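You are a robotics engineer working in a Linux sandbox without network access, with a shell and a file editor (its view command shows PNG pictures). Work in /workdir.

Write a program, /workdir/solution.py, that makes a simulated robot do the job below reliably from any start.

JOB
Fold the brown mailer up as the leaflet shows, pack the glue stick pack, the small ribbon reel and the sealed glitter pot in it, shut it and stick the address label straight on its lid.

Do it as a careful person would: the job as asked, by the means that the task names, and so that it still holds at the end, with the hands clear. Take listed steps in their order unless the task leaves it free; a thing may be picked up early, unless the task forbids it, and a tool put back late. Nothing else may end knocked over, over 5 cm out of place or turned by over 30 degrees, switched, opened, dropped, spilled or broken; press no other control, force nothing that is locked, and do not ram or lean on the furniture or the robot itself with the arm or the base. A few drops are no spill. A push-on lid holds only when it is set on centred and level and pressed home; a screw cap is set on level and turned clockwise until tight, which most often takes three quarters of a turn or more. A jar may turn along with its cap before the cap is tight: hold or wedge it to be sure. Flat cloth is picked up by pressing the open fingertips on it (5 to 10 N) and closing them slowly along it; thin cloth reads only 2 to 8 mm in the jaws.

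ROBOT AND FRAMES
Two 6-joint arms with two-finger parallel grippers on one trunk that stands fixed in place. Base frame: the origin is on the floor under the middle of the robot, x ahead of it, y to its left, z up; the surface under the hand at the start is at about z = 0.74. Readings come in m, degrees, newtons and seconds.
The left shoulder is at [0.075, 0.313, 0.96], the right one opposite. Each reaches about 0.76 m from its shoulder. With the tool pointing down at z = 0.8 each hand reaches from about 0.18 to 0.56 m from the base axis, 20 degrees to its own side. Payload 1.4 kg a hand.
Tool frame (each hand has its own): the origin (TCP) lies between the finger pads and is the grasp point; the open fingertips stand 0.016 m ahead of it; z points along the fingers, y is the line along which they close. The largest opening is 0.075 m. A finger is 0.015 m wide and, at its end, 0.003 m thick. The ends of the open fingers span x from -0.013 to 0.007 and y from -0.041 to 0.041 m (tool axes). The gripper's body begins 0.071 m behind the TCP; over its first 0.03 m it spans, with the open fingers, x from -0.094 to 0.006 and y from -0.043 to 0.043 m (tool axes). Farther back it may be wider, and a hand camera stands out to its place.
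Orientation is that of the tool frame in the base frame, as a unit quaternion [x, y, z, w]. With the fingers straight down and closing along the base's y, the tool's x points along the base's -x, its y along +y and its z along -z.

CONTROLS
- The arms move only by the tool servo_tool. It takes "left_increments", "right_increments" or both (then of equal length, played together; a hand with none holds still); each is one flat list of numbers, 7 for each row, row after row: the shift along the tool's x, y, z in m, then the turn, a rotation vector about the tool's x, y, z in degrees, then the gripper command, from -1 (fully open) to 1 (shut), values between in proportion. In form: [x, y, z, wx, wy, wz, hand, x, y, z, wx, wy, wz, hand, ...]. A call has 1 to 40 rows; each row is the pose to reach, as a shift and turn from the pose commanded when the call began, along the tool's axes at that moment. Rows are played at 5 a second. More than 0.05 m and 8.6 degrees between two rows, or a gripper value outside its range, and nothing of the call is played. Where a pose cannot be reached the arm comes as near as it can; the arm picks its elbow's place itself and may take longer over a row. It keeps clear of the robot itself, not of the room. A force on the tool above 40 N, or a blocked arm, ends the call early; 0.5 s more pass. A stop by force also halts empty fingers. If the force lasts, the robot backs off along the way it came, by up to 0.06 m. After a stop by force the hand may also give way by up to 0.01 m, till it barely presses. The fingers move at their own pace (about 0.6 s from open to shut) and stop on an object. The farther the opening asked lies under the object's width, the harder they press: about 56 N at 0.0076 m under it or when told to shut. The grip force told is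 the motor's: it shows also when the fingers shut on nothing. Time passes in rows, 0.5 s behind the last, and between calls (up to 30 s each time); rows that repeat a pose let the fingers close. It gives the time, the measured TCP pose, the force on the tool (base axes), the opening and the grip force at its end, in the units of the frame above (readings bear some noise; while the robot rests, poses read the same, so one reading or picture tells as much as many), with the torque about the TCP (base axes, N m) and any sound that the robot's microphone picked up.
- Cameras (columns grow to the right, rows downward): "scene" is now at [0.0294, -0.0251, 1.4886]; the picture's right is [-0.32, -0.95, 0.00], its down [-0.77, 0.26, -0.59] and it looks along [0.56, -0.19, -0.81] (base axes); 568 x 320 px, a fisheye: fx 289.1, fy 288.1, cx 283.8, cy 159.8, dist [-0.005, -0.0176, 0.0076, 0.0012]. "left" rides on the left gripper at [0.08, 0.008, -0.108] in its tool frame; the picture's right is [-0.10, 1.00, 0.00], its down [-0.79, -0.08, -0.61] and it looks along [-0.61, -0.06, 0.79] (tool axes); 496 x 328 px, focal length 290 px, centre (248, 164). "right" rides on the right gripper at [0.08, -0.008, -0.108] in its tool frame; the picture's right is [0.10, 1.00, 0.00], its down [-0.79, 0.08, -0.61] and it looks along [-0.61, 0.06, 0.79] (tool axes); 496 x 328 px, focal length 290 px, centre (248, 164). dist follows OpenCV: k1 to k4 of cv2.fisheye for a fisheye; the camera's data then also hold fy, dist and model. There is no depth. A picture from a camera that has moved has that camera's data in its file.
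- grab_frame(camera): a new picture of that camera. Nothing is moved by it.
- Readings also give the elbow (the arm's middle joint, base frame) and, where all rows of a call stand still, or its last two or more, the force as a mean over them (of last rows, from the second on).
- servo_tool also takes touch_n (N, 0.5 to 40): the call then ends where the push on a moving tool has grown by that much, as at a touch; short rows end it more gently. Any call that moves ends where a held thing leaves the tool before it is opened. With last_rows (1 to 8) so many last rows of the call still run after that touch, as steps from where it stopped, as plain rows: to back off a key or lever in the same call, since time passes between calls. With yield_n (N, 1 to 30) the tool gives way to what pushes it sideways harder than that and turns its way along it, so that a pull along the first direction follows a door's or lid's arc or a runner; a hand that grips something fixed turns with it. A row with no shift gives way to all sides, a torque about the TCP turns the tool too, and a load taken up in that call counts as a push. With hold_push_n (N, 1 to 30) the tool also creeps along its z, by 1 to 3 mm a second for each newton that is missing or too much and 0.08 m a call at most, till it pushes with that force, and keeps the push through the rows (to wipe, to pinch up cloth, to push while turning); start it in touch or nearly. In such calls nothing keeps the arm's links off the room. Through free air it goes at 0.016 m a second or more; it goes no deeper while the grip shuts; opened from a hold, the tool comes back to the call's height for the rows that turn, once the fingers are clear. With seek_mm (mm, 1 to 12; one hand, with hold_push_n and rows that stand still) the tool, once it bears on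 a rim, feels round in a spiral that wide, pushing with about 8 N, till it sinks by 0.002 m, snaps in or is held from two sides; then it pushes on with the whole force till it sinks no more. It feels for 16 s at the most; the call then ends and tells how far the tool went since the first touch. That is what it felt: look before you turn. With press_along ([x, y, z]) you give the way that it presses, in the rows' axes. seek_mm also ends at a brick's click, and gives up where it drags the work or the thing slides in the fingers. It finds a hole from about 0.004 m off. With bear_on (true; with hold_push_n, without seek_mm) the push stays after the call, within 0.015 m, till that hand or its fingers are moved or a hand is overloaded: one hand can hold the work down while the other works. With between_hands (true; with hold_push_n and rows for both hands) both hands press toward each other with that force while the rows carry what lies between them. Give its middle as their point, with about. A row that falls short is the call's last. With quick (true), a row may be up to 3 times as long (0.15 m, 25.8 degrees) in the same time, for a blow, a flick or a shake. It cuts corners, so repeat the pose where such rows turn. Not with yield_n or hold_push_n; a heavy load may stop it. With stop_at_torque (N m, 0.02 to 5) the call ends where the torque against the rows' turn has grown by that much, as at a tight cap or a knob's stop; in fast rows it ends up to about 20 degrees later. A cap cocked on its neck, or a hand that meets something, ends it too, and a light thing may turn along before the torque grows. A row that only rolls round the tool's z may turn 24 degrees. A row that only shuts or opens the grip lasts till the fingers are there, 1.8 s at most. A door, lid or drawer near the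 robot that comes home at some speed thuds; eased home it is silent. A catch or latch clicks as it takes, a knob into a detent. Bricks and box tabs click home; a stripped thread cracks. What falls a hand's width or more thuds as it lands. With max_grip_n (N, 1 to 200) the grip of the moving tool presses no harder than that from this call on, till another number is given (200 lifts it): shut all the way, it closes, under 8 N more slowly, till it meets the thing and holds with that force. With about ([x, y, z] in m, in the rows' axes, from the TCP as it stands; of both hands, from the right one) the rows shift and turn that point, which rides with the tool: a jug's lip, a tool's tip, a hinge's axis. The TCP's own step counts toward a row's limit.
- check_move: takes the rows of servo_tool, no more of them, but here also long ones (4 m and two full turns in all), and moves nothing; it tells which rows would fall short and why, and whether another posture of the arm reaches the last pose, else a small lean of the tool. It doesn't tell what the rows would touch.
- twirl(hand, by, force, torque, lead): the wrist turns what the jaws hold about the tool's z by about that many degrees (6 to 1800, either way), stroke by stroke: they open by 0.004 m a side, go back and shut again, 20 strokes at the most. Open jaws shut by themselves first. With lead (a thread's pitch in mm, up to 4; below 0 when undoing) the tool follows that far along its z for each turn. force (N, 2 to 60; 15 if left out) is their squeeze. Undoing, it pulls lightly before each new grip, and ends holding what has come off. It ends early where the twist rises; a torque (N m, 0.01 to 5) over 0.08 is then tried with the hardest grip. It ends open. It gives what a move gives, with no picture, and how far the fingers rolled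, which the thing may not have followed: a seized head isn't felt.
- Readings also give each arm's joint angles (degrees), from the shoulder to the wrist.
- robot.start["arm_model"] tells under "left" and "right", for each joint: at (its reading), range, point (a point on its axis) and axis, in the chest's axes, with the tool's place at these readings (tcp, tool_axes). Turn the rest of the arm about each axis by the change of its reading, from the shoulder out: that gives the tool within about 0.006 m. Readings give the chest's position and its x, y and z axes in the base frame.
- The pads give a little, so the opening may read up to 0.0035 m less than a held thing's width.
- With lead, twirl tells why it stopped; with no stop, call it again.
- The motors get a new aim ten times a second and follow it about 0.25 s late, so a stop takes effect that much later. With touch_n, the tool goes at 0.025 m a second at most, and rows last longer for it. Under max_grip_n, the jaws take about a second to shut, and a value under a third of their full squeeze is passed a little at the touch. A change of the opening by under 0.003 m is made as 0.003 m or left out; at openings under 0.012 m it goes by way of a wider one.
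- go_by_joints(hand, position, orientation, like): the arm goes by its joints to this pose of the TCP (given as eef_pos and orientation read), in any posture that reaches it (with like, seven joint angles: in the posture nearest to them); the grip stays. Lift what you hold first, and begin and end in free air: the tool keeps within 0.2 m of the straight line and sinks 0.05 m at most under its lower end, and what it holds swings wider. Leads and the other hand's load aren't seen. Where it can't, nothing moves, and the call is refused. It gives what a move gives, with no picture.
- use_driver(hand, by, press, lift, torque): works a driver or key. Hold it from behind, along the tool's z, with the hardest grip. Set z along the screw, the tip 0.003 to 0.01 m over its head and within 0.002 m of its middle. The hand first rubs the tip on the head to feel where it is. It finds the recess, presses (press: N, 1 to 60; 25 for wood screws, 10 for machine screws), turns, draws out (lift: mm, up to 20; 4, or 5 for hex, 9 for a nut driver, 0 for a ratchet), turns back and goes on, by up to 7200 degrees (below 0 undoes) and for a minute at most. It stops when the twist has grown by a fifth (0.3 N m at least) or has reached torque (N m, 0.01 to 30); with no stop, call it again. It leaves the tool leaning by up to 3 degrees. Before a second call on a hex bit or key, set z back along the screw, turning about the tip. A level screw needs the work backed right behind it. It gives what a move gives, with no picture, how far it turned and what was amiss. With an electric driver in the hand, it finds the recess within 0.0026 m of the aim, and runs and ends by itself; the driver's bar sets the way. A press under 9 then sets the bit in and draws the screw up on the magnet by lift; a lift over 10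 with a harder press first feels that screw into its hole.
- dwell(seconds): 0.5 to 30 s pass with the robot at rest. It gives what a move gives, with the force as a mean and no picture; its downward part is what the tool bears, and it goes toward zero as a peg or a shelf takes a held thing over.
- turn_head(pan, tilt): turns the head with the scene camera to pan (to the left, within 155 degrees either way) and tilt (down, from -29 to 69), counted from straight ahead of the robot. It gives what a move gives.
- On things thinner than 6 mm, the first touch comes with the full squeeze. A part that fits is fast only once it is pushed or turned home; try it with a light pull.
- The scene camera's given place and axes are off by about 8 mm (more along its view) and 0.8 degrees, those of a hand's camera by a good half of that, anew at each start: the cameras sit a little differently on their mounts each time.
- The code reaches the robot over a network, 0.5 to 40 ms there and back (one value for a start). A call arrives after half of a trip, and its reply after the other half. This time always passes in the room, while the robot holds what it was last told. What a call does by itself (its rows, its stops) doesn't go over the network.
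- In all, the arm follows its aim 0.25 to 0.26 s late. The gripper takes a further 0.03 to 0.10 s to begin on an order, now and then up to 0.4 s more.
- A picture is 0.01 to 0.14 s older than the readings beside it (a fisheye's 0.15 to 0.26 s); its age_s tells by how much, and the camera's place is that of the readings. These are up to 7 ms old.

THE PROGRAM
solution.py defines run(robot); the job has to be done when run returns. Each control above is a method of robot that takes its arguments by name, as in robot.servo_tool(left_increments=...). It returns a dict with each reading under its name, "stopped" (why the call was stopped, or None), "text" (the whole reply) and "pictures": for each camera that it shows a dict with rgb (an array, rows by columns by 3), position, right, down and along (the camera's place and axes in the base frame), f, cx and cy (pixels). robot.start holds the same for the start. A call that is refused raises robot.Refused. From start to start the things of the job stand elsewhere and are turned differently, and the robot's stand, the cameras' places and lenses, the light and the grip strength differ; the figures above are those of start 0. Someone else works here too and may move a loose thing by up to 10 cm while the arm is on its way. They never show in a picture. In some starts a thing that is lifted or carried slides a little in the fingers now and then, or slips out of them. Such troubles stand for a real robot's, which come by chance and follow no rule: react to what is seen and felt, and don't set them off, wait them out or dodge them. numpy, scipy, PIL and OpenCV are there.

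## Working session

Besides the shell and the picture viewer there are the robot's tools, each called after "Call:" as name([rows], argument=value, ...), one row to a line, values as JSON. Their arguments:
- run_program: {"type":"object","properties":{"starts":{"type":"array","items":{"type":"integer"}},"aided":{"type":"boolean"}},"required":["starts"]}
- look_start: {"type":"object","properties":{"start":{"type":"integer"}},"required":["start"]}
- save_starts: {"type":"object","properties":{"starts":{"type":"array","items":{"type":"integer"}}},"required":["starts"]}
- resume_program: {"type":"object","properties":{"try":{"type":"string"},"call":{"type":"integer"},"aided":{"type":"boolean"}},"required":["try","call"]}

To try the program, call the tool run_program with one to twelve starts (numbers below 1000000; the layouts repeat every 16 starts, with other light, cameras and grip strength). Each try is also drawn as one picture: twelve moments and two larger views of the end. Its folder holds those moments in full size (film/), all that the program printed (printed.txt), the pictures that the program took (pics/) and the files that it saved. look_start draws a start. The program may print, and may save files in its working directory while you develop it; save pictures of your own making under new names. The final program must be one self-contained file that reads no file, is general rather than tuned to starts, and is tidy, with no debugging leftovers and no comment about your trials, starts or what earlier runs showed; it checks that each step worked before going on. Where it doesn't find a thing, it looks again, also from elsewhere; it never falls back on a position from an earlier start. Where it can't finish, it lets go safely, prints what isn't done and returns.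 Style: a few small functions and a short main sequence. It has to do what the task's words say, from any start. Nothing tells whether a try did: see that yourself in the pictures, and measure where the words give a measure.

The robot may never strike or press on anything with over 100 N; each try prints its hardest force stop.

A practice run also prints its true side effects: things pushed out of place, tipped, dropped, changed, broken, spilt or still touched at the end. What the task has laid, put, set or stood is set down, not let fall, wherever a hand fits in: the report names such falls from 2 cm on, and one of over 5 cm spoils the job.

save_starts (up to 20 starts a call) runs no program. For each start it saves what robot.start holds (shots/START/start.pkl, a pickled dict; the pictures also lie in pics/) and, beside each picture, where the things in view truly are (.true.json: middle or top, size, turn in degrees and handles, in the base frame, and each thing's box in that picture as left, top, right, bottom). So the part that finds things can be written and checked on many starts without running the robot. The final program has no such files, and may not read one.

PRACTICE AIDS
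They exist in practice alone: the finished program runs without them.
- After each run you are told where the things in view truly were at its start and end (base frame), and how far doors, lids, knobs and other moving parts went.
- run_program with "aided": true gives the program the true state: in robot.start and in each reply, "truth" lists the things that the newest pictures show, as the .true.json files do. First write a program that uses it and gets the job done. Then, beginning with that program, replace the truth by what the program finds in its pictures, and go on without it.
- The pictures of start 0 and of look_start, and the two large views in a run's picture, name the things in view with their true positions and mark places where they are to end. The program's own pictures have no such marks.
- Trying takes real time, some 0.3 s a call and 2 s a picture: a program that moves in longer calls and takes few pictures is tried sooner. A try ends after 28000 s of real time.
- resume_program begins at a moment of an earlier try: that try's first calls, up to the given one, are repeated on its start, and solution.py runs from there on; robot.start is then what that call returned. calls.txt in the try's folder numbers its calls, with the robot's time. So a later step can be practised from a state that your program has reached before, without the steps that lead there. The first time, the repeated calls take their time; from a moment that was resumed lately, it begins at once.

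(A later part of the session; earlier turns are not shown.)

```bash
cd /workdir && cat src/40_vision.py src/50_rig.py
```

```text
# ---------------------------------------------------------------- fitting the model to pictures

ARM = {'left': slice(0, 11), 'right': slice(11, 22)}
MOUNT = {'left': slice(22, 28), 'right': slice(28, 34), 'scene': slice(34, 40)}
JITTER, POSE, ANGLES = slice(40, 46), slice(46, 49), slice(49, 49 + len(CREASES))
ARM_SPREAD = [.01, .006, .004, .7, .7, 1, 1, 1, 3, 2, 2]
ARM_DRIFT = [.0005] * 3 + [0, 0, .05, .05, .05, .15, .15, .15]
MOUNT_SPREAD = {'left': [.003] * 3 + [.4] * 3, 'right': [.003] * 3 + [.4] * 3, 'scene': [.006] * 3 + [.6] * 3}
JITTER_SPREAD = {'left': [.001] * 3 + [.25] * 3, 'right': [.001] * 3 + [.25] * 3, 'scene': [.0003] * 3 + [.03] * 3}

View = namedtuple('View', 'name picture poses openings brown light')


def make_view(name, picture, poses, openings):
    rgb = cv2.GaussianBlur(np.float32(picture['rgb']), (0, 0), 0.6)
    return View(name, picture, poses, openings, rgb[..., 0] - rgb[..., 2], rgb.mean(2))


def true_camera(state, view):
    """The camera's true place and axes, and how each entry of the state moves it."""
    place, axes = camera_of(view.picture)
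    twists = np.zeros((len(state), 6))
    if view.name in SIDE:
        tip, R = view.poses[view.name]
        true_tip, true_R, twists[ARM[view.name]] = as_it_is(view.name, state[ARM[view.name]], tip, R)
        place, axes = true_tip + true_R @ R.T @ (place - tip), true_R @ R.T @ axes
    twists[MOUNT[view.name]] = twists[JITTER] = np.vstack([shifts(axes.T), turns(axes.T, place)])
    error = state[MOUNT[view.name]] + state[JITTER]
    return (place + axes @ error[:3], axes @ spin(error[3:])), twists


def behind_arms(state, view, eye, points):
    """Which points an arm hides from the eye."""
    balls = np.vstack([arm_balls(hand, *as_it_is(hand, state[ARM[hand]], *view.poses[hand])[:2], view.openings[hand])
                       for hand in SIDE])
    balls = balls[np.linalg.norm(balls[:, :3] - eye, axis=1) > 0.08]
    rays, centres = points - eye, balls[:, :3] - eye
    along = np.clip(unit(rays) @ centres.T, 0, np.linalg.norm(rays, axis=1)[:, None])
    misses = (centres ** 2).sum(1) + along ** 2 - 2 * along * (unit(rays) @ centres.T)
    return (misses < (balls[:, 3] + 0.003) ** 2).any(1)


Edges = namedtuple('Edges', 'index pixels steps shade J')


def visible_edges(state, view, chosen=slice(None)):
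    """The rim points that should show as edges, with their pixels, a pixel's step outward and their Jacobian.

    Where more card lies beyond an edge, its shade tells whether that should be lighter (1) or darker (-1).
    """
    camera, camera_twists = true_camera(state, view)
    eye, index = camera[0], np.arange(len(RIM_PANEL))[chosen]
    R, t, twists = fold(state[POSE], state[ANGLES])
    faces = R[:, :, 2] * np.sign(((eye - t) * R[:, :, 2]).sum(1) - HALF_CARD)[:, None]
    panel = RIM_PANEL[index]
    out, face = np.einsum('nij,nj->ni', R[panel], RIM_OUT[index]), faces[panel]
    points = np.einsum('nij,nj->ni', R[panel], RIM_POINT[index]) + t[panel] + HALF_CARD * face
    rays, pixel = unit(points - eye), np.linalg.norm(points - eye, axis=1)[:, None] / view.picture['f']
    normal = unit(np.cross(np.cross(face, out), rays))
    normal *= np.sign((normal * out).sum(1))[:, None]
    step = normal * pixel
    shows = (first_hit(R, t, eye, points - 2 * step - 0.0005 * out) == panel) & ((points - eye) @ camera[1][:, 2] > 0.04)
    beyond = first_hit(R, t, eye, points + 2 * step + 0.002 * normal)
    shade = np.where(beyond < 0, 0, np.fix(2.5 * (faces[beyond, 2].clip(0) - face[:, 2].clip(0))).clip(-1, 1))
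    shows &= ((beyond < 0) | (shade != 0)) & ~behind_arms(state, view, eye, points)
    points = points - 2 * HALF_CARD * face * (RIM_CUT[index] & (shade > 0) & ((face * normal).sum(1) < 0))[:, None]
    wrench = np.hstack([normal, np.cross(points, normal)]) / pixel
    J = -wrench @ camera_twists.T
    J[:, POSE.start:] = wrench @ twists.T * np.hstack([np.ones((len(index), 3)), RIM_CARRIED[index]])
    pixels = project(view.picture, camera, points)
    shows &= ((pixels > 3) & (pixels < np.array(view.brown.shape[::-1]) - 4)).all(1)
    steps = project(view.picture, camera, points + step) - pixels
    return Edges(*(column[shows] for column in (index, pixels, steps, shade, J)))


def edge_offsets(view, edges, reach):
    """How many pixels farther out than expected the edges lie; nan where none is within reach."""
    offsets = np.arange(-np.ceil(np.max(reach, initial=1)) - 1, np.ceil(np.max(reach, initial=1)) + 1.1, 0.5)
    spots = edges.pixels[:, None] + offsets[:, None] * edges.steps[:, None]
    inner = edges.shade[:, None] != 0
    profile = np.where(inner, -0.5 * edges.shade[:, None] * sample(view.light, spots), sample(view.brown, spots))
    fall, offsets = np.nan_to_num(profile[:, :-3] - profile[:, 3:]), offsets[:-3] + 0.75
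    least = np.where(inner, 0.06, 0.15) * (np.abs(profile[:, :-3]) + 15)
    peak = (fall[:, 1:-1] >= fall[:, :-2]) & (fall[:, 1:-1] >= fall[:, 2:]) & (fall > least)[:, 1:-1]
    worth = peak * fall[:, 1:-1] * (1 - (offsets[1:-1] / np.reshape(reach, (-1, 1)) / 1.2) ** 2)
    best, rows = worth.argmax(1) + 1, np.arange(len(spots))
    a, b, c = (fall[rows, best + k] for k in (-1, 0, 1))
    return np.where(worth.max(1) > 0, offsets[best] + 0.25 * (a - c) / (a - 2 * b + c - 1e-6), np.nan)


def support(state, view, chosen=slice(None)):
    """For each rim point that should show, how well it lies on an edge (0 to 1)."""
    return np.nan_to_num(np.exp(-(edge_offsets(view, visible_edges(state, view, chosen), 3) / 1.5) ** 2))


def refine(mean, covariance, view, state, narrowings=(1, .7, .5, .35, .2, .1, .05, 0)):
    """One picture's update of a Kalman filter, iterated from this state."""
    prior, spread = np.linalg.inv(covariance), covariance
    for narrowing in narrowings:
        edges = visible_edges(state, view)
        reach = np.clip(2.5 * narrowing * np.sqrt((edges.J @ covariance * edges.J).sum(1)), 3, 40)
        offsets = edge_offsets(view, edges, reach)
        J, reach, offsets = (a[np.isfinite(offsets)] for a in (edges.J, reach, offsets))
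        change = 0 * state
        for _ in range(4):
            weights = 0.4 / (1 + ((offsets - J @ change) * 3 / reach) ** 2) ** 2 * 3 / reach
            spread = np.linalg.inv(prior + J.T * weights @ J)
            change = spread @ (J.T @ (weights * offsets) - prior @ (state - mean))
        state = state + change
    return state, (spread + spread.T) / 2


def scan_crease(state, view, crease, span):
    """The state with this crease at the angle, within the span, that fits the picture best."""
    k, trials = CREASES.index(crease), []
    for change in np.arange(-span, span + 1, 3.):
        trial = state.copy()
        trial[ANGLES.start + k] += change
        fits = support(trial, view, RIM_CARRIED[:, k])
        trials.append(((fits - 0.2).sum() - (change / span) ** 2, trial))
    return max(trials, key=lambda trial: trial[0])[1]


def search_pose(state, view, yaws):
    """The state with the mailer at the place and the yaw where its outline matches the picture best."""
    camera, cell, half = true_camera(state, view)[0], 0.004, 80
    xs, ys = np.arange(-0.12, 0.95, cell), np.arange(-0.7, 0.7, cell)
    table = np.stack(np.broadcast_arrays(xs[:, None], ys, TABLE), -1)
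    brown = np.nan_to_num(sample(view.brown / (view.light + 20), project(view.picture, camera, table)))
    brown = np.float32(np.clip(brown - np.median(brown[100:200, 100:250]).clip(max=0.05), 0, 0.2))
    trials = []
    for yaw in yaws:
        R, t, _ = fold([*state[POSE][:2], yaw], state[ANGLES])
        shape = np.zeros((2 * half + 1,) * 2, np.uint8)
        for panel, Q, shift in zip(PANELS.values(), R, t):
            rays = panel.outline @ Q.T + shift - camera[0]
            flat = camera[0][:2] + rays[:, :2] * (TABLE - camera[0][2]) / rays[:, 2:] - state[POSE][:2]
            cv2.fillPoly(shape, [np.int32(np.round(flat[:, ::-1] / cell + half))], 1)
        inside, around = shape - cv2.erode(shape, np.ones((7, 7))), cv2.dilate(shape, np.ones((7, 7))) - shape
        match = cv2.matchTemplate(brown, np.float32(inside / inside.sum() - around / around.sum()), cv2.TM_CCORR)
        i, j = np.unravel_index(match.argmax(), match.shape)
        trials.append((match[i, j], xs[i + half], ys[j + half], yaw))
    state = state.copy()
    state[POSE] = max(trials)[1:]
    return state


def fingertip_pixels(light, expected):
    """Where the dark fingertips end near the expected pixels; nan if that isn't clear."""
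    found = []
    for x, y in np.int32(expected):
        window = cv2.resize(light[y - 26:y + 34, x - 30:x + 30], None, fx=4, fy=4)
        labels = cv2.connectedComponents(np.uint8(window < (np.percentile(window[-30:], 15) + np.median(window[:24])) / 2))[1]
        ys, xs = np.nonzero(labels == np.bincount(labels[-1], minlength=2)[1:].argmax() + 1)
        top = ys.min(initial=len(labels))
        found.append([xs[ys < top + 6].mean() / 4 + x - 30.4, top / 4 + y - 26.5] if 0 < top < 210 else [np.nan] * 2)
    return np.array(found)


class Estimate:
    """All that is known of the arms' errors, the cameras' mounts and the mailer."""

    def __init__(self):
        spread = np.r_[ARM_SPREAD, ARM_SPREAD, *MOUNT_SPREAD.values(), np.ones(9), [0.5] * len(CREASES)]
        self.state, self.covariance = np.zeros(len(spread)), np.diag(spread ** 2)

    @property
    def pose(self):
        return self.state[POSE].copy()

    def angle(self, crease):
        return self.state[ANGLES][CREASES.index(crease)]

    def spread(self, crease):
        return np.sqrt(self.covariance.diagonal()[ANGLES][CREASES.index(crease)])

    def doubt(self, entries, spread):
        self.covariance[entries, entries] += np.diag(np.square(spread))

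    def reset(self, entries, values, spread):
        self.state[entries] = values
        self.covariance[entries, :] = self.covariance[:, entries] = 0
        self.doubt(entries, spread)

    def expect(self, crease, angle, spread=10):
        k = ANGLES.start + CREASES.index(crease)
        self.reset(slice(k, k + 1), angle, [spread])

    def take_in(self, view):
        """Fit the model to a picture. Tells whether it fitted; if not, the estimate stays as it was."""
        self.reset(JITTER, 0, JITTER_SPREAD[view.name])
        if view.name in SIDE:
            self.doubt(ARM[view.name], ARM_DRIFT)
        state, covariance = refine(self.state, self.covariance, view, self.state)
        doubtful = [crease for crease in CREASES if self.spread(crease) > 5]
        for crease in doubtful:
            state = scan_crease(state, view, crease, 3 * round(self.spread(crease)))
        if doubtful:
            state, covariance = refine(self.state, self.covariance, view, state, (.1, .05, 0, 0))
        fits = support(state, view)
        if len(fits) < 20 or fits.mean() < 0.5:
            return False
        self.state, self.covariance = state, covariance
        return True

    def take_in_fingertips(self, views):
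        """Tie a hand's camera to its fingertips, from pictures with one opening and changing backgrounds."""
        view = views[-1]
        camera, twists = true_camera(self.state, view)
        tip, R, _ = as_it_is(view.name, self.state[ARM[view.name]], *view.poses[view.name])
        points = np.array([tip + R @ [0.005, s * (view.openings[view.name] / 2 + 0.0015), 0] for s in (-1, 1)])
        expected = project(view.picture, camera, points)
        missed = (fingertip_pixels(np.percentile([v.light for v in views], 75, axis=0), expected) - expected).ravel()
        J = np.zeros((4, len(self.state)))
        for k in range(len(self.state))[MOUNT[view.name]]:
            moved = points - 1e-3 * (twists[k, :3] + np.cross(twists[k, 3:], points))
            J[:, k] = 1e3 * (project(view.picture, camera, moved) - expected).ravel()
        J, missed = J[np.isfinite(missed)], missed[np.isfinite(missed)]
        gain = self.covariance @ J.T @ np.linalg.inv(J @ self.covariance @ J.T + np.eye(len(J)))
        self.state, self.covariance = self.state + gain @ missed, self.covariance - gain @ J @ self.covariance


# ---------------------------------------------------------------- moving and looking

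OPEN = 0.075
FRICTION = np.array([.2, .25, .25, .2, .3, .2])  # degrees by which each joint trails its command
FLEX = 0.00025                                   # metres per newton by which the links bend, unseen by the readings
Way = namedtuple('Way', 'tip R opening force step', defaults=(0., np.zeros(3), 0.04))


def raised(way, height):
    return Way(way.tip + height * Z, way.R, way.opening)


def backed(way, distance):
    return Way(way.tip - distance * way.R[:, 2], way.R, way.opening)


def touching(point, R, toward=-Z, force=0 * Z, step=0.015):
    """The way that puts the shut fingers' foremost corner, toward a direction, on this point."""
    x, y, _ = np.tanh(R.T @ toward / 0.1)
    return Way(point - R @ [0.0075 * x - 0.0025, 0.003 * y, 0], R, 0., force, step)


def leg(hand, start, end, count):
    """Poses from one set of joint angles to another, with the fingertips on a straight line if that is in reach."""
    poses = [forward(hand, q)[:2] for q in np.linspace(start, end, count + 1)]
    straight = [(tip, R) for tip, (_, R) in zip(np.linspace(poses[0][0], poses[-1][0], count + 1), poses)]
    return straight if all(joints(hand, *pose)[1] > 1 for pose in straight[1:-1]) else poses


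def too_far(poses, step):
    return any(np.linalg.norm(b[0] - a[0]) > step or np.linalg.norm(spin_between(a[1], b[1])) > 8 for a, b in zip(poses, poses[1:]))


class Rig:
    """The robot, moved in true coordinates, and what its pictures have told."""

    def __init__(self, robot):
        self.robot, self.reply, self.known, self.clicks = robot, robot.start, Estimate(), 0
        self.lag = {hand: np.zeros(6) for hand in SIDE}
        self.aim = {hand: joints(hand, *self.read(hand))[0] for hand in SIDE}

    def read(self, hand):
        R = Rotation.from_quat(self.reply[f'{hand}_orientation']).as_matrix()
        return np.array(self.reply[f'{hand}_eef_pos']) + TIP * R[:, 2], R

    def pose(self, hand):
        return as_it_is(hand, self.known.state[ARM[hand]], *self.read(hand))[:2]

    def width(self, hand):
        return self.reply[f'{hand}_grip_width']

    def command(self, hand, way):
        return command_for(hand, self.known.state[ARM[hand]], way.tip + FLEX * way.force, way.R, way.force)

    def reaches(self, hand, ways, margin=3):
        return all(self.command(hand, way)[1] > margin for way in ways)

    def settle(self, *hands):
        """Take the commanded pose from the readings, of hands that rest in free air."""
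        for hand in hands:
            self.aim[hand] = joints(hand, *self.read(hand))[0] + self.lag[hand]

    def move(self, paths, **options):
        """Take one hand or both through equally many ways."""
        if not all(self.reaches(hand, ways, 0) for hand, ways in paths.items()):
            raise Trouble('a pose is out of reach')
        rows = {hand: [(*forward(hand, self.aim[hand])[:2], None)] for hand in paths}
        for ways in zip(*paths.values()):
            legs = {}
            for hand, way in zip(paths, ways):
                q = self.command(hand, way)[0]
                self.lag[hand] = np.clip(q - self.aim[hand] + 2 * self.lag[hand], -FRICTION, FRICTION)
                legs[hand], self.aim[hand] = (self.aim[hand], q + self.lag[hand]), q + self.lag[hand]
            count = 1
            while any(too_far(leg(hand, *legs[hand], count), way.step) for hand, way in zip(paths, ways)):
                count += 1
            for hand, way in zip(paths, ways):
                rows[hand] += [(*pose, way.opening) for pose in leg(hand, *legs[hand], count)[1:]]
        for first in range(0, max(map(len, rows.values())) - 1, 40):
            self.play({hand: rows[hand][first:first + 41] for hand in paths}, options)

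    def play(self, rows, options):
        increments = {}
        for hand, ((tip0, R0, _), *rest) in rows.items():
            increments[f'{hand}_increments'] = [
                float(value) for tip, R, opening in rest for value in
                (*(R0.T @ (tip - TIP * R[:, 2] - tip0) + TIP * Z), *spin_between(R0, R), 1 - 2 * opening / OPEN)]
        try:
            self.reply = self.robot.servo_tool(**increments, **options)
        except self.robot.Refused as refusal:
            self.settle(*rows)
            raise Trouble(f'a move was refused: {refusal}')
        self.clicks += 'click' in self.reply['text']
        if self.reply['stopped'] or 'out of reach' in self.reply['text']:
            self.lag = {hand: np.zeros(6) for hand in SIDE}
            self.settle(*SIDE)
            why = self.reply['stopped'] or 'out of reach'
            raise (Slip if 'left the tool' in why else Trouble)(f'a move ended early: {why}')

    def arrive(self, paths):
        """A move that ends in free air."""
        self.move(paths)
        self.settle(*paths)

    def grip(self, hand, opening, **options):
        """Open or shut the jaws where they are. Tells how far they stay apart."""
        pose = forward(hand, self.aim[hand])[:2]
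        self.play({hand: [(*pose, opening)] * 2}, options)
        return self.width(hand)

    def wait(self, seconds):
        self.reply = self.robot.dwell(seconds=seconds)

    def view(self, camera):
        self.reply = {**self.reply, **self.robot.grab_frame(camera=camera)}
        return make_view(camera, self.reply['pictures'][camera], {hand: self.read(hand) for hand in SIDE},
                         {hand: self.width(hand) for hand in SIDE})

    def look(self, camera):
        return self.known.take_in(self.view(camera))

    def mailer(self, hand='right'):
        return Place(self.known.pose, -SIDE[hand])


class Place:
    """The mailer's axes on the table; with u mirrored, the left hand can do as the right one does."""

    def __init__(self, pose, mirror=1):
        self.origin, self.axes = np.array([*pose[:2], TABLE]), spin(pose[2] * Z) * [mirror, 1, 1]
        self.u, self.v = self.axes.T[:2]

    def at(self, u, v, w=0.):
        return self.origin + self.axes @ [u, v, w]

    def tool(self, lean_u, lean_v, camera):
        """A tool that leans toward +u and +v, with its camera toward a bearing counted from u."""
        return frame(-self.axes @ np.r_[np.tan(np.radians([lean_u, lean_v])), 1], self.axes @ [cosd(camera), sind(camera), 0])


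def between(x, xs, rows):
    """Rows of numbers, given at the places xs, interpolated at x."""
    return np.array([np.interp(x, xs, column) for column in np.transpose(rows)])


def from_shoulder(hand, point, lean, sideways=0, roll=0):
    """A tool at this point that leans toward its shoulder and sideways; at no roll its camera is on the shoulder's side."""
    back = shoulder(hand) - point
    return Place([0, 0, np.degrees(np.arctan2(back[1], back[0]))]).tool(lean, sideways * SIDE[hand], roll * SIDE[hand])


def come_down(rig, ways, height=0.09):
    """Bring hands to just above these ways."""
    rig.arrive({hand: [raised(way, height), raised(way, 0.012)] for hand, way in ways.items()})


def press(rig, hand, way, newtons):
    pressing = way._replace(force=-newtons * Z, step=0.012)
    rig.move({hand: [way._replace(step=0.004), pressing]})
    return pressing


def insist(rig, hand, ways, hold):
    """Go through these ways even if card that gives way between the jaws is taken for a slip."""
    for way in ways:
        paths = {hand: [way]}
        for _ in range(3):
            try:
                rig.move(paths)
                break
            except Slip:
                paths[OTHER[hand]] = [hold]


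def let_go(rig, ways, height=0.09):
    rig.arrive({hand: [way._replace(force=0 * Z, step=0.02), raised(way, height)] for hand, way in ways.items()})


def park(rig, *hands, wide=False):
    """Lift these hands and take them to their own sides."""
    paths = {}
    for hand in hands:
        tip, R = rig.pose(hand)
        spot = np.array([0.22, 0.52 * SIDE[hand], 0.95] if wide else [0.25, 0.3 * SIDE[hand], 0.93])
        lifted = Way(tip + max(0, 0.87 - tip[2]) * Z, R, min(OPEN, rig.width(hand)))
        parked = Way(spot, from_shoulder(hand, spot, 0, 0, 45 if wide else 0), lifted.opening)
        paths[hand] = [lifted if rig.reaches(hand, [lifted]) else parked, parked]
    rig.arrive(paths)


def find_mailer(rig, yaws):
    """Search the table for the mailer, turned to one of these yaws."""
    for pan, tilt in (0, 62), (-12, 58), (12, 58):
        rig.reply = rig.robot.turn_head(pan=pan, tilt=tilt)
        rig.wait(0.5)
        view = rig.view('scene')
        for _ in range(2):
            rig.known.reset(POSE, search_pose(rig.known.state, view, yaws)[POSE], (0.008, 0.008, 3))
        if rig.known.take_in(view):
            return view
    raise Trouble('the mailer is not to be seen')


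def locate(rig, spread=(0.006, 0.006, 3)):
    """Fit the mailer anew in the scene camera's picture; search for it if it has been moved."""
    rig.known.doubt(POSE, spread)
    if not rig.look('scene'):
        park(rig, *SIDE)
        find_mailer(rig, rig.known.pose[2] + np.arange(-60, 61, 5))
    return rig.mailer()


def viewing_way(rig, hand, target, lean, sideways, roll):
    """A way from which the hand's camera sees the target, drawn toward the shoulder till it is in reach."""
    for nearer in np.arange(0, 0.3, 0.02):
        point = target + nearer * unit((shoulder(hand) - target) * [1, 1, 0])
        R = from_shoulder(hand, point, lean, sideways, roll)
        ray = R @ unit(np.array([-0.35, 0, 1]))
        way = Way(point + 0.1 * Z - 0.06 * ray * [1, 1, 0] / max(0.5, -ray[2]), R, OPEN)
        if rig.reaches(hand, [way], 8):
            return way
    raise Trouble('the mailer is out of reach')


def calibrate(rig, hand):
    """Learn the arm's errors from pictures of the flat blank in several postures."""
    views = []
    for posture in (10, 0, 0), (30, 0, 95), (20, 30, 60), (20, -25, -60), (35, 0, -95):
        rig.arrive({hand: [viewing_way(rig, hand, rig.mailer().at(0, 0.04), *posture)]})
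        views.append(rig.view(hand))
        if not rig.known.take_in(views[-1]):
            park(rig, hand)
            locate(rig)
    rig.known.take_in_fingertips(views)
    park(rig, hand)
```

```bash
cd /workdir && cat src/60_shift.py src/70_fold.py src/75_sides.py
```

```text
# ---------------------------------------------------------------- sliding the blank about

class Room:
    """Where the table is free, from a picture of it with the flat blank."""
    CELL, CORNER = 0.004, np.array([0.1, -0.6])

    def __init__(self, state, view):
        cells = np.stack(np.meshgrid(np.arange(190), np.arange(300), indexing='ij'), -1) * self.CELL + self.CORNER
        table, camera, mailer = np.dstack([cells, np.full(cells.shape[:2], TABLE)]), true_camera(state, view)[0], Place(state[POSE])
        pixels = project(view.picture, camera, table)
        light = np.log(np.nan_to_num(sample(view.light, pixels)) + 10)
        tint = np.nan_to_num(sample(view.brown / (view.light + 10), pixels))
        hidden = cv2.dilate(np.uint8(panel_at((table - mailer.origin) @ mailer.axes) >= 0), np.ones((7, 7))) > 0
        hidden |= behind_arms(state, view, camera[0], table.reshape(-1, 3)).reshape(hidden.shape)
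        middle = ~hidden & (np.linalg.norm(cells - [0.45, -0.05], axis=2) < 0.25)
        plain = (np.abs(tint - np.median(tint[middle])) < 0.1) & (np.abs(light - np.median(light[middle])) < 0.5)
        plain &= np.hypot(*np.gradient(cv2.GaussianBlur(light, (0, 0), 0.7))) < 0.05
        on_table = (plain & ~hidden)[:, 75:225].sum(1) > 0.4 * (~hidden)[:, 75:225].sum(1)
        first = min(60, np.convolve(on_table, np.ones(6), 'valid').argmax())
        taken = ~plain & ~hidden
        taken[:first + 4] = False
        taken = cv2.morphologyEx(np.uint8(taken), cv2.MORPH_OPEN, np.ones((2, 2)))
        self.edge = self.CORNER[0] + first * self.CELL
        self.distance = cv2.distanceTransform(1 - taken, cv2.DIST_L2, 5) * self.CELL

    def clearance(self, points):
        cell = np.int32(np.clip((points[..., :2] - self.CORNER) / self.CELL + 0.5, 0, np.array(self.distance.shape) - 1))
        return self.distance[cell[..., 0], cell[..., 1]]

    def place_for(self, outline, yaw, wish):
        """The pose nearest to the one wished at which these points (u, v) are clear of other things."""
        places = np.array([(x, y) for x in np.arange(max(0.33, self.edge + 0.06), 0.46, 0.01) for y in np.arange(-0.25, 0.2, 0.01)])
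        lack = np.maximum(0, 0.02 - self.clearance(places[:, None] + outline @ spin(yaw * Z)[:2, :2].T))
        return np.r_[places[np.argmin(np.linalg.norm(places - wish, axis=1) + 20 * lack.mean(1) + 5 * lack.max(1))], yaw]


OUTER = np.flatnonzero(np.all([panel_at(RIM_POINT + 0.02 * RIM_OUT @ spin(a * Z)) < 0 for a in (-50, 0, 50)], axis=0))
CENTRE = np.r_[np.argwhere(PANEL_MAP >= 0).mean(0)[::-1] / 1000 - 0.3, 0]
DRAG_RADIUS = 0.115  # the mean distance of the blank's friction from its centre


def strokes():
    """Pushes on the flat blank: the rim point, the pole about which the blank then turns, and the turn."""
    found = []
    for k in OUTER[::2]:
        for push in -RIM_OUT[k] @ np.array([spin(a * Z) for a in (-10, 0, 10)]):
            lever = np.cross(RIM_POINT[k] - CENTRE, push)[2] + 1e-6
            pole = CENTRE + np.cross(Z, push) * DRAG_RADIUS ** 2 / lever
            reach = np.linalg.norm(RIM_POINT[k] - pole) * np.sign(lever)
            found += [(k, pole, np.degrees(length / reach)) for length in (0.025, 0.05, 0.08, 0.12, 0.17, 0.23)
                      if length < 0.09 + abs(lever)]
    return found


def pivoted(pose, pole, turn):
    return np.r_[(Place(pose).at(*pole) - spin((pose[2] + turn) * Z) @ pole)[:2], pose[2] + turn]


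def misses(poses, goal):
    """How far poses are from the goal, with a degree of yaw counted as 1.5 mm."""
    centres = [p[..., 0] + 1j * (p[..., 1] + CENTRE[1] * np.exp(1j * np.radians(p[..., 2]))) for p in (poses, goal)]
    return np.hypot(np.abs(centres[0] - centres[1]), 0.0015 * wrap(poses[..., 2] - goal[2]))


def followed(poses, changes):
    """Poses after changes that are given in their own axes."""
    shift = (changes[..., 0] + 1j * changes[..., 1]) * np.exp(1j * np.radians(poses[..., 2]))
    return poses + np.stack(np.broadcast_arrays(shift.real, shift.imag, changes[..., 2]), -1)


def pushing_ways(rig, room, poses, k):
    """A hand and its fingertip's ways along the table that push this rim point through the poses."""
    clear = [room.clearance(RIM_POINT[OUTER] @ Place(pose).axes.T + Place(pose).origin).min() for pose in poses]
    spots = [(poses[0], 0.014)] + [(pose, 0.004) for pose in poses]
    tips = np.array([Place(pose).at(*(RIM_POINT[k] + gap * RIM_OUT[k])[:2]) for pose, gap in spots])
    pushes = unit(np.gradient(tips, axis=0))
    if min(clear) < min(0.008, clear[0]) or room.clearance(tips).min() < 0.03 or tips[:, 0].min() < max(room.edge + 0.015, 0.25):
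        return None
    for lean in 0, 15, 30, 40:
        for hand in sorted(SIDE, key=lambda hand: -SIDE[hand] * tips[0, 1]):
            ways = [touching(tip, from_shoulder(hand, tip, lean, 0, 90), force=0.7 * push - 1.5 * Z, step=0.006) for tip, push in zip(tips, pushes)]
            if all(way.R[:, 2] @ push > -0.1 for way, push in zip(ways, pushes)) and rig.reaches(hand, [*ways, raised(ways[0], 0.09)], 5):
                return hand, ways


def turn_flat_blank(rig, room, goal):
    """Push the blank by its rim till it lies near the goal, each time by the best first of two strokes."""
    pushes = strokes()
    changes = np.array([pivoted(np.zeros(3), pole, turn) for _, pole, turn in pushes])
    for _ in range(10):
        pose = rig.known.pose
        if misses(pose, goal) < 0.025:
            return
        ends = followed(pose, changes)
        later = misses(followed(ends[:, None], changes[::5]), goal).min(1)
        for best in np.argsort(0.4 * misses(ends, goal) + np.minimum(misses(ends, goal), later + 0.01)):
            k, pole, turn = pushes[best]
            plan = pushing_ways(rig, room, [pivoted(pose, pole, part) for part in np.linspace(0, turn, 7)], k)
            if plan:
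                break
        else:
            break
        hand, ways = plan
        come_down(rig, {hand: ways[0]})
        rig.move({hand: [ways[0]._replace(force=0 * Z, step=0.004), *ways]})
        let_go(rig, {hand: ways[-1]})
        park(rig, hand)
        rig.known.reset(POSE, ends[best], (0.01, 0.01, 5))
        locate(rig)
    if misses(rig.known.pose, goal) > 0.05:
        raise Trouble('the blank could not be turned')


# ---------------------------------------------------------------- bending creases

class Hinge:
    """A point of a crease, with the directions of its panel when flat and when folded square."""

    def __init__(self, rig, crease, at=0., angles=None):
        panel, known = PANELS[crease], rig.known
        R, t, _ = fold(known.pose, [(angles or {}).get(name, known.angle(name)) for name in CREASES])
        R, t = R[NAMES.index(panel.parent)], t[NAMES.index(panel.parent)]
        self.point = R @ (panel.crease + at * np.abs(np.cross(panel.way, Z))) + t
        self.flat, self.square = R @ panel.way, R @ Z
        self.crease, self.length = crease, np.ptp(panel.outline @ np.cross(panel.way, Z))

    def along(self, angle):
        return cosd(angle) * self.flat + sind(angle) * self.square

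    def push(self, angle, radius, R, effort=1., gap=0., opening=0.):
        """The way in which a fingertip holds the panel at this angle from its outer side; of open fingers, the rear one."""
        normal = self.along(angle + 90)
        force = effort * CREASE_STIFFNESS * self.length * (0.45 * angle + 5.5) / radius * normal
        way = touching(self.point + radius * self.along(angle) - (HALF_CARD + gap) * normal, R, normal, force)
        return way._replace(tip=way.tip - (opening / 2 + 0.003 * (opening > 0)) * self.outer(R), opening=opening)

    def outer(self, R):
        return R[:, 1] * np.sign(R[:, 1] @ self.flat)


CREASE_STIFFNESS = 0.0367  # N m per degree of spring-back and metre of crease
LEANING = 76               # the back wall rests at this angle till the side walls are rolled
KEPT = 0.6                 # the part of a bend that stays after it has been held


def bear(rig, hand, way, direction):
    """Push on along a direction till the soft arm has truly come to this way."""
    extra = 0.
    for _ in range(3):
        lack = (way.tip + FLEX * way.force - rig.pose(hand)[0]) @ direction
        if abs(lack) < 0.0015:
            break
        extra = np.clip(extra + 1.2 * lack, -0.025, 0.025)
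        rig.move({hand: [way._replace(tip=way.tip + extra * direction)]})


def edge_way(hinge, R, opening, radius, angle, height=0., force=0 * Z, step=0.012):
    """The way that puts the outer finger's pad at a panel's edge."""
    return Way(hinge.point + radius * hinge.along(angle) + (height - HALF_CARD) * Z - opening / 2 * hinge.outer(R), R, opening, force, step)


def lift_edge(rig, hand, hinge, R, opening, radius, newtons, top):
    """Press a pad against the edge of a panel that lies flat, and lead it up along its arc by friction."""
    way = lambda *args, **options: edge_way(hinge, R, opening, *args, **options)
    rig.move({hand: [way(radius + 0.012, 0, -0.005, step=0.004)]})
    floor = (rig.pose(hand)[0] - way(radius, 0).tip)[2]
    lifted = lambda angle, lift: way(radius, angle, floor, lift * hinge.along(angle + 90) - newtons * hinge.along(angle))
    ways = [way(radius + 0.012, 0, floor), way(radius - 0.004, 0, floor - 0.001, step=0.004), lifted(0, -1)]
    rig.move({hand: ways + [lifted(angle, 0.27 * newtons * min(1, angle / 20)) for angle in range(10, top + 1, 10)]})
    for lift in 0.32, 0.36, 0.4, 0.45:
        out = rig.pose(hand)[0] - way(0, 0, floor).tip
        if out[2] > radius * sind(top - 10):
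            break
        rig.move({hand: [lifted(top, lift * newtons)]})
    return floor


def ease_edge(rig, hand, hinge, R, opening, radius, newtons, top, floor):
    """Let a lifted edge spring back, and take the pad off it."""
    angles = np.linspace(top, KEPT * top, 4)
    ways = [edge_way(hinge, R, opening, radius, a, floor, part * (2 * hinge.along(a + 90) - newtons * hinge.along(a)))
            for a, part in zip(angles, (1, 0.7, 0.4, 0))]
    off = edge_way(hinge, R, opening, radius + 0.015, angles[-1])
    rig.arrive({hand: [*ways[1:], off, raised(off, 0.03)]})


def start_back_wall(rig, front_hand, near):
    """Hold the back wall down and lift the blank's front edge, which leaves the lid standing off the table."""
    mailer, lid_hand, camera = rig.mailer(), OTHER[front_hand], 90 - 90 * near
    hinge = Hinge(rig, 'back', 0.03 * near)
    hinge.flat = -hinge.flat
    hold, R = touching(mailer.at(0.03 * near, 0.085, 0.003), mailer.tool(0, 30, camera)), mailer.tool(0, -6, camera)
    come_down(rig, {lid_hand: hold, front_hand: edge_way(hinge, R, 0.03, 0.168, 0)})
    press(rig, lid_hand, hold, 18)
    floor = lift_edge(rig, front_hand, hinge, R, 0.03, 0.156, 8, 60)
    rig.wait(6)
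    ease_edge(rig, front_hand, hinge, R, 0.03, 0.156, 8, 60, floor)
    let_go(rig, {lid_hand: hold})
    rig.known.expect('back', 30, 8)


def bend(rig, hand, hinge, way, start, top, seconds=10):
    """Lead a panel along these ways to the top angle, hold it there, and let it spring back."""
    rig.move({hand: [way(angle, effort=min(1, (angle - start + 5) / 25)) for angle in np.linspace(start, top, 12)]})
    bear(rig, hand, way(top), hinge.along(top + 90))
    rig.wait(seconds)
    ways = [way(top - (1 - KEPT) * top * part, effort=1 - part) for part in np.linspace(0.2, 1, 5)]
    ways.append(way(KEPT * top, effort=0, gap=0.015))
    rig.arrive({hand: [*ways, backed(ways[-1], 0.07)]})
    rig.known.expect(hinge.crease, KEPT * top, 6)


def bend_back_wall(rig, front_hand, near, top):
    """Hold the base and push the back wall over from behind."""
    mailer, lid_hand, camera = rig.mailer(), OTHER[front_hand], 90 - 90 * near
    hinge, now = Hinge(rig, 'back'), rig.known.angle('back')

    def way(angle, effort=1., gap=0.):
        radius = np.interp(angle, (45, 70, 90, 110, 135), (0.18, 0.115, 0.09, 0.07, 0.056))
        R = mailer.tool(0, np.interp(angle, (38, 58, 112), (40, 62, 10)), camera)
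        push = hinge.push(angle, radius, R, effort * np.interp(angle, (138, 148), (1, 1.7)), gap)
        return push._replace(force=push.force - np.interp(angle, (130, 145), (0.35, 0.1)) * np.linalg.norm(push.force) * hinge.along(angle))

    first = way(now, effort=0, gap=0.023)
    rig.arrive({lid_hand: [backed(first, 0.12), backed(first, 0.04), first]})
    bend(rig, lid_hand, hinge, way, now, top)
    rig.known.expect('lid', 0, 4)


def start_front_wall(rig, front_hand, near):
    """Put a finger under the front wall while the base stands off the table, press the base down and lift the wall a little."""
    mailer, lid_hand, camera = rig.mailer(), OTHER[front_hand], 90 - 90 * near
    hinge, R = Hinge(rig, 'front', 0.03 * near), mailer.tool(0, -55, camera)
    hold = touching(mailer.at(0.03 * near, 0.01, 0.003), mailer.tool(0, 25, camera))
    way = lambda angle, **options: hinge.push(angle, 0.04, R, **options)
    first = way(14, effort=0)
    rig.arrive({front_hand: [backed(first, 0.12), backed(first, 0.06), first], lid_hand: [raised(hold, 0.09), raised(hold, 0.05), raised(hold, 0.03)]})
    press(rig, lid_hand, hold, 18)
    bend(rig, front_hand, hinge, way, 14, 38, 1)
    let_go(rig, {lid_hand: hold})


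def carry(rig, goal):
    """Take the mailer by its standing flap and slide it to the goal."""
    start, back = rig.known.pose, rig.known.angle('back')
    places = [Place(pose) for pose in np.linspace(start, [*goal[:2], start[2] + wrap(goal[2] - start[2])], 7)]
    ways = [Way(place.at(0, 0.0515 + 0.177 * cosd(back), 0.177), place.tool(38, 0, 0), step=0.015) for place in places]
    first, last = ways[0]._replace(opening=OPEN), ways[-1]._replace(opening=0.04)
    rig.arrive({'right': [backed(first, 0.05), first]})
    if rig.grip('right', 0) < 0.001:
        raise Trouble('the flap was missed')
    rig.move({'right': [way._replace(tip=way.tip + 0.004 * Z) for way in ways] + ways[-1:]})
    rig.grip('right', last.opening)
    rig.arrive({'right': [backed(last, 0.05)]})
    rig.known.reset(POSE, goal, (0.006, 0.006, 4))
    park(rig, 'right')


def nudge(rig, hand, hinge, radius, R, end):
    """Push a wall to an angle at which the friction of its crease will keep it."""
    start = rig.known.angle(hinge.crease)
    sense = np.sign(end - start)

    def way(angle, gap=0., moment=0.):
        normal = sense * hinge.along(angle + 90)
        return touching(hinge.point + radius * hinge.along(angle) - (HALF_CARD + gap) * normal, R, normal, moment / radius * normal)

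    first, last = way(start, 0.024), way(end, 0, 0.12)
    rig.arrive({hand: [backed(first, 0.06), first]})
    rig.move({hand: [way(start), last]})
    rig.arrive({hand: [first, backed(first, 0.06)]})
    rig.known.expect(hinge.crease, end, 3)


def lean_lid(rig):
    hold = hold_base(rig, 'left', 12)
    nudge(rig, 'right', Hinge(rig, 'back', 0.05), 0.13, rig.mailer().tool(42, -30, 0), LEANING)
    let_go(rig, {'left': hold})


def bend_front_wall(rig, top):
    """Hold the base and push the front wall over with the pad of an open hand."""
    mailer, hinge, now = rig.mailer(), Hinge(rig, 'front', 0.065), rig.known.angle('front')
    hold = touching(mailer.at(0.082, 0.022, 0.003), mailer.tool(35, -3, 179))

    def way(angle, **options):
        push = hinge.push(angle, 0.042, mailer.tool(-32, -28, 180), opening=np.interp(angle, (40, 110), (0.05, 0.02)), **options)
        return push._replace(tip=push.tip + 0.011 * (hinge.along(angle) - hinge.along(max(angle, 62))))

    first = way(now, effort=0)
    first = first._replace(tip=first.tip + 0.012 * hinge.flat)
    outside = hold._replace(tip=hold.tip + 0.04 * mailer.u - 0.02 * mailer.v + 0.06 * Z)
    rig.arrive({'right': [raised(outside, 0.05), outside, raised(hold, 0.012)], 'left': [raised(first, h) for h in (0.1, 0.05, 0.02)]})
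    press(rig, 'right', hold, 20)
    rig.move({'left': [first._replace(step=0.004)]})
    bend(rig, 'left', hinge, way, now, top)
    rig.arrive({'right': [hold._replace(step=0.02), outside, raised(outside, 0.05)]})


def hold_base(rig, hand, newtons=18):
    """Press the middle of the base down, from the hand's own side."""
    mailer = rig.mailer(hand)
    hold = touching(mailer.at(0.02, 0.005, 0.003), mailer.tool(35, -20, -10))
    come_down(rig, {hand: hold})
    return press(rig, hand, hold, newtons)


def bend_ear(rig, hand, wall, top=148):
    """Push an ear round its crease, low down so that its wall isn't bent back."""
    mailer, ear = rig.mailer(hand), f'{hand} {wall} ear'
    hinge, now = Hinge(rig, ear, 0.061 if wall == 'back' else -0.061), rig.known.angle(ear)
    tools = ((35, 0, 260), (30, -33, 207)) if wall == 'back' else ((16, -20, 220), (31, 4, 210))

    def way(angle, effort=1., gap=0.):
        push = hinge.push(angle, 0.036, mailer.tool(*between(angle, (-25, 140), tools)), 0.65 * effort, gap)
        return push._replace(force=push.force - effort * (angle > 90) * Z)

    first = way(now, effort=0, gap=0.016)
    rig.arrive({hand: [backed(first, 0.1), backed(first, 0.04), first]})
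    bend(rig, hand, hinge, way, now, top)


def square_walls(rig):
    """Push the back and front walls upright against their ears, with the base held."""
    mailer = rig.mailer()
    beside = Way(mailer.at(0.17, 0.02, 0.16), mailer.tool(40, 0, 0))
    rig.arrive({'right': [beside]})
    nudge(rig, 'right', Hinge(rig, 'back', 0.108), 0.112, beside.R, 97)
    rig.arrive({'right': [beside]})
    nudge(rig, 'right', Hinge(rig, 'front', 0.068), 0.044, mailer.tool(30, -14, 0), 96)
    for wall in 'front', 'back':
        rig.known.expect(wall, 89, 2)


# ---------------------------------------------------------------- rolling the side walls

def jaws(mailer, inner, outer, push=(0, 0), v=-11, forward=29):
    """The way that puts the two fingertips at these places (u, w, in mm) and pushes with this force (u, w)."""
    (u, w), (du, dw) = np.add(inner, outer) / 2000, np.subtract(outer, inner)
    return Way(mailer.at(u, v / 1000, w), mailer.tool(np.degrees(np.arctan2(-dw, du)), -forward, 270), np.hypot(du, dw) / 1000,
               push[0] * mailer.u + push[1] * Z, 0.01)


def start_side(rig, hand):
    """Hold a side wall down and tip the mailer toward it by the front wall, which leaves the side standing off the table."""
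    mailer, lifter, hinge = rig.mailer(hand), OTHER[hand], Hinge(rig, f'{hand} outer')
    hold = touching(mailer.at(0.13, -0.025, 0.003), mailer.tool(25, -32, 270))
    turns = [spin(angle * np.cross(Z, mailer.u)) for angle in np.linspace(0, 40, 6)]
    for lean in 40, 47, 54:
        tip, R = mailer.at(-0.045, -0.0515, 0.033), mailer.tool(-lean, 0, 180)
        ways = [Way(hinge.point + turn @ (tip - hinge.point), turn @ R, step=0.015) for turn in turns]
        if rig.reaches(lifter, ways):
            break
    beside = ways[0]._replace(opening=0.035)
    rig.arrive({hand: [raised(hold, 0.09), raised(hold, 0.012)], lifter: [raised(beside, 0.07), beside]})
    press(rig, hand, hold, 15)
    if rig.grip(lifter, 0) < 0.001:
        raise Trouble('the front wall was missed')
    rig.move({lifter: [way._replace(force=Z) for way in ways]})
    rig.wait(10)
    rig.move({lifter: ways[:2:-1]})
    let_go(rig, {hand: hold})
    rig.move({lifter: ways[2::-1]})
    rig.grip(lifter, beside.opening)
    let_go(rig, {lifter: beside}, 0.07)
    rig.known.expect(hinge.crease, 23, 5)


def raise_side(rig, hand):
    """Put a pad under the edge of the side wall and lift it nearly upright."""
    mailer, hinge = rig.mailer(hand), Hinge(rig, f'{hand} outer', -0.02)

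    def way(angle, lean, opening, newtons=1.5):
        R, normal = mailer.tool(lean, -20, 270), hinge.along(angle + 90)
        pad = hinge.point + 0.092 * hinge.along(angle) - (HALF_CARD + 0.0165 * np.tan(np.radians(max(0, 90 - lean - angle)))) * normal
        return Way(pad - opening / 2 * hinge.outer(R), R, opening, newtons * normal, 0.012)

    come_down(rig, {hand: Way(mailer.at(0.176, -0.02, 0.012), mailer.tool(8, -20, 270), 0.06)})
    rig.move({hand: [way(22, 22, 0.06, 0), way(30, 32, 0.055), way(45, 35, 0.045), way(60, 25, 0.035), way(78, 5, 0.03), way(60, 25, 0.03, 0.5)]})


def crease_top(rig, hand):
    """Take the inner wall up to the outer one between the jaws, and bend the stiff crease there alone."""
    mailer, hinge = rig.mailer(hand), Hinge(rig, f'{hand} outer', -0.024)

    def way(outer, top, depth, opening=0., newtons=0.):
        tip = hinge.point + 0.053 * hinge.along(outer) + depth * hinge.along(outer + top)
        return Way(tip, mailer.tool(90 - outer - top, -20, 270), opening, newtons * hinge.along(outer + 90), 0.01)

    rig.move({hand: [way(42, 4, 0.03, 0.03), way(42, 2, 0.0025, 0.03)]})
    if rig.grip(hand, 0) < 0.001:
        raise Trouble('the side wall was missed')
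    for outer, top, n in (34, 20, -1.5), (24, 45, -2.5), (14, 78, -2.5):
        rig.move({hand: [way(outer, top, 0.003, 0, n)]})
    rig.move({hand: [way(40, 42, 0.003)]})
    rig.grip(hand, 0.025)
    rig.arrive({hand: [way(40, 42, 0.07, 0.025)]})


def roll_side(rig, hand, hold):
    """Lead the inner wall over the ears and down, till its foot is between the jaws."""
    way = lambda *args: jaws(rig.mailer(hand), *args)
    first = way((165, 72), (174, 68))
    rig.arrive({hand: [raised(first, 0.045), first]})
    rig.move({hand: [way((135, 74), (153, 66)), way((108, 80), (135, 66), (-1, -0.5)), way((84, 68), (132, 32), (-1, -2))]})
    insist(rig, hand, [way((68, 70), (107, 36), (-2, -2)), way((54, 68), (91, 38), (-3, -2)), way((49, 52), (91, 30), (-1, -4)),
                       way((49, 30), (91, 22), (0, -3.5)), way((49, 14), (91, 14), (0, -2))], hold)


def seat_tab(rig, hand, hold):
    """Pinch the inner wall's foot to the outer wall, then draw it down so that its tab enters the slot. Tells where the wall stands."""
    mailer, clicks = rig.mailer(hand), rig.clicks
    way = lambda *args: jaws(mailer, *args)
    for push in (6, -7), (7, -9), (5, -11):
        shut, drawn = way((81, 15), (91, 15))._replace(opening=0.), way((81, 13), (97, 13), push)
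        insist(rig, hand, [way((60, 14), (91, 14)), shut], hold)
        wall = (rig.pose(hand)[0] - mailer.origin) @ mailer.u - 0.001
        insist(rig, hand, [drawn._replace(opening=0.), drawn, way((77, 11), (93, 11))], hold)
        if rig.clicks > clicks:
            break
    last = way((72, 11), (98, 11))
    rig.grip(hand, last.opening)
    rig.arrive({hand: [backed(last, 0.075)]})
    return wall


def click_tab(rig, hand, wall):
    mailer = rig.mailer(hand)
    top = touching(mailer.at(wall - 0.001, -0.005, 0.058), mailer.tool(0, -29, 270))
    rig.arrive({hand: [raised(top, 0.025), raised(top, 0.012)]})
    press(rig, hand, top, 9)
    let_go(rig, {hand: top}, 0.04)
```

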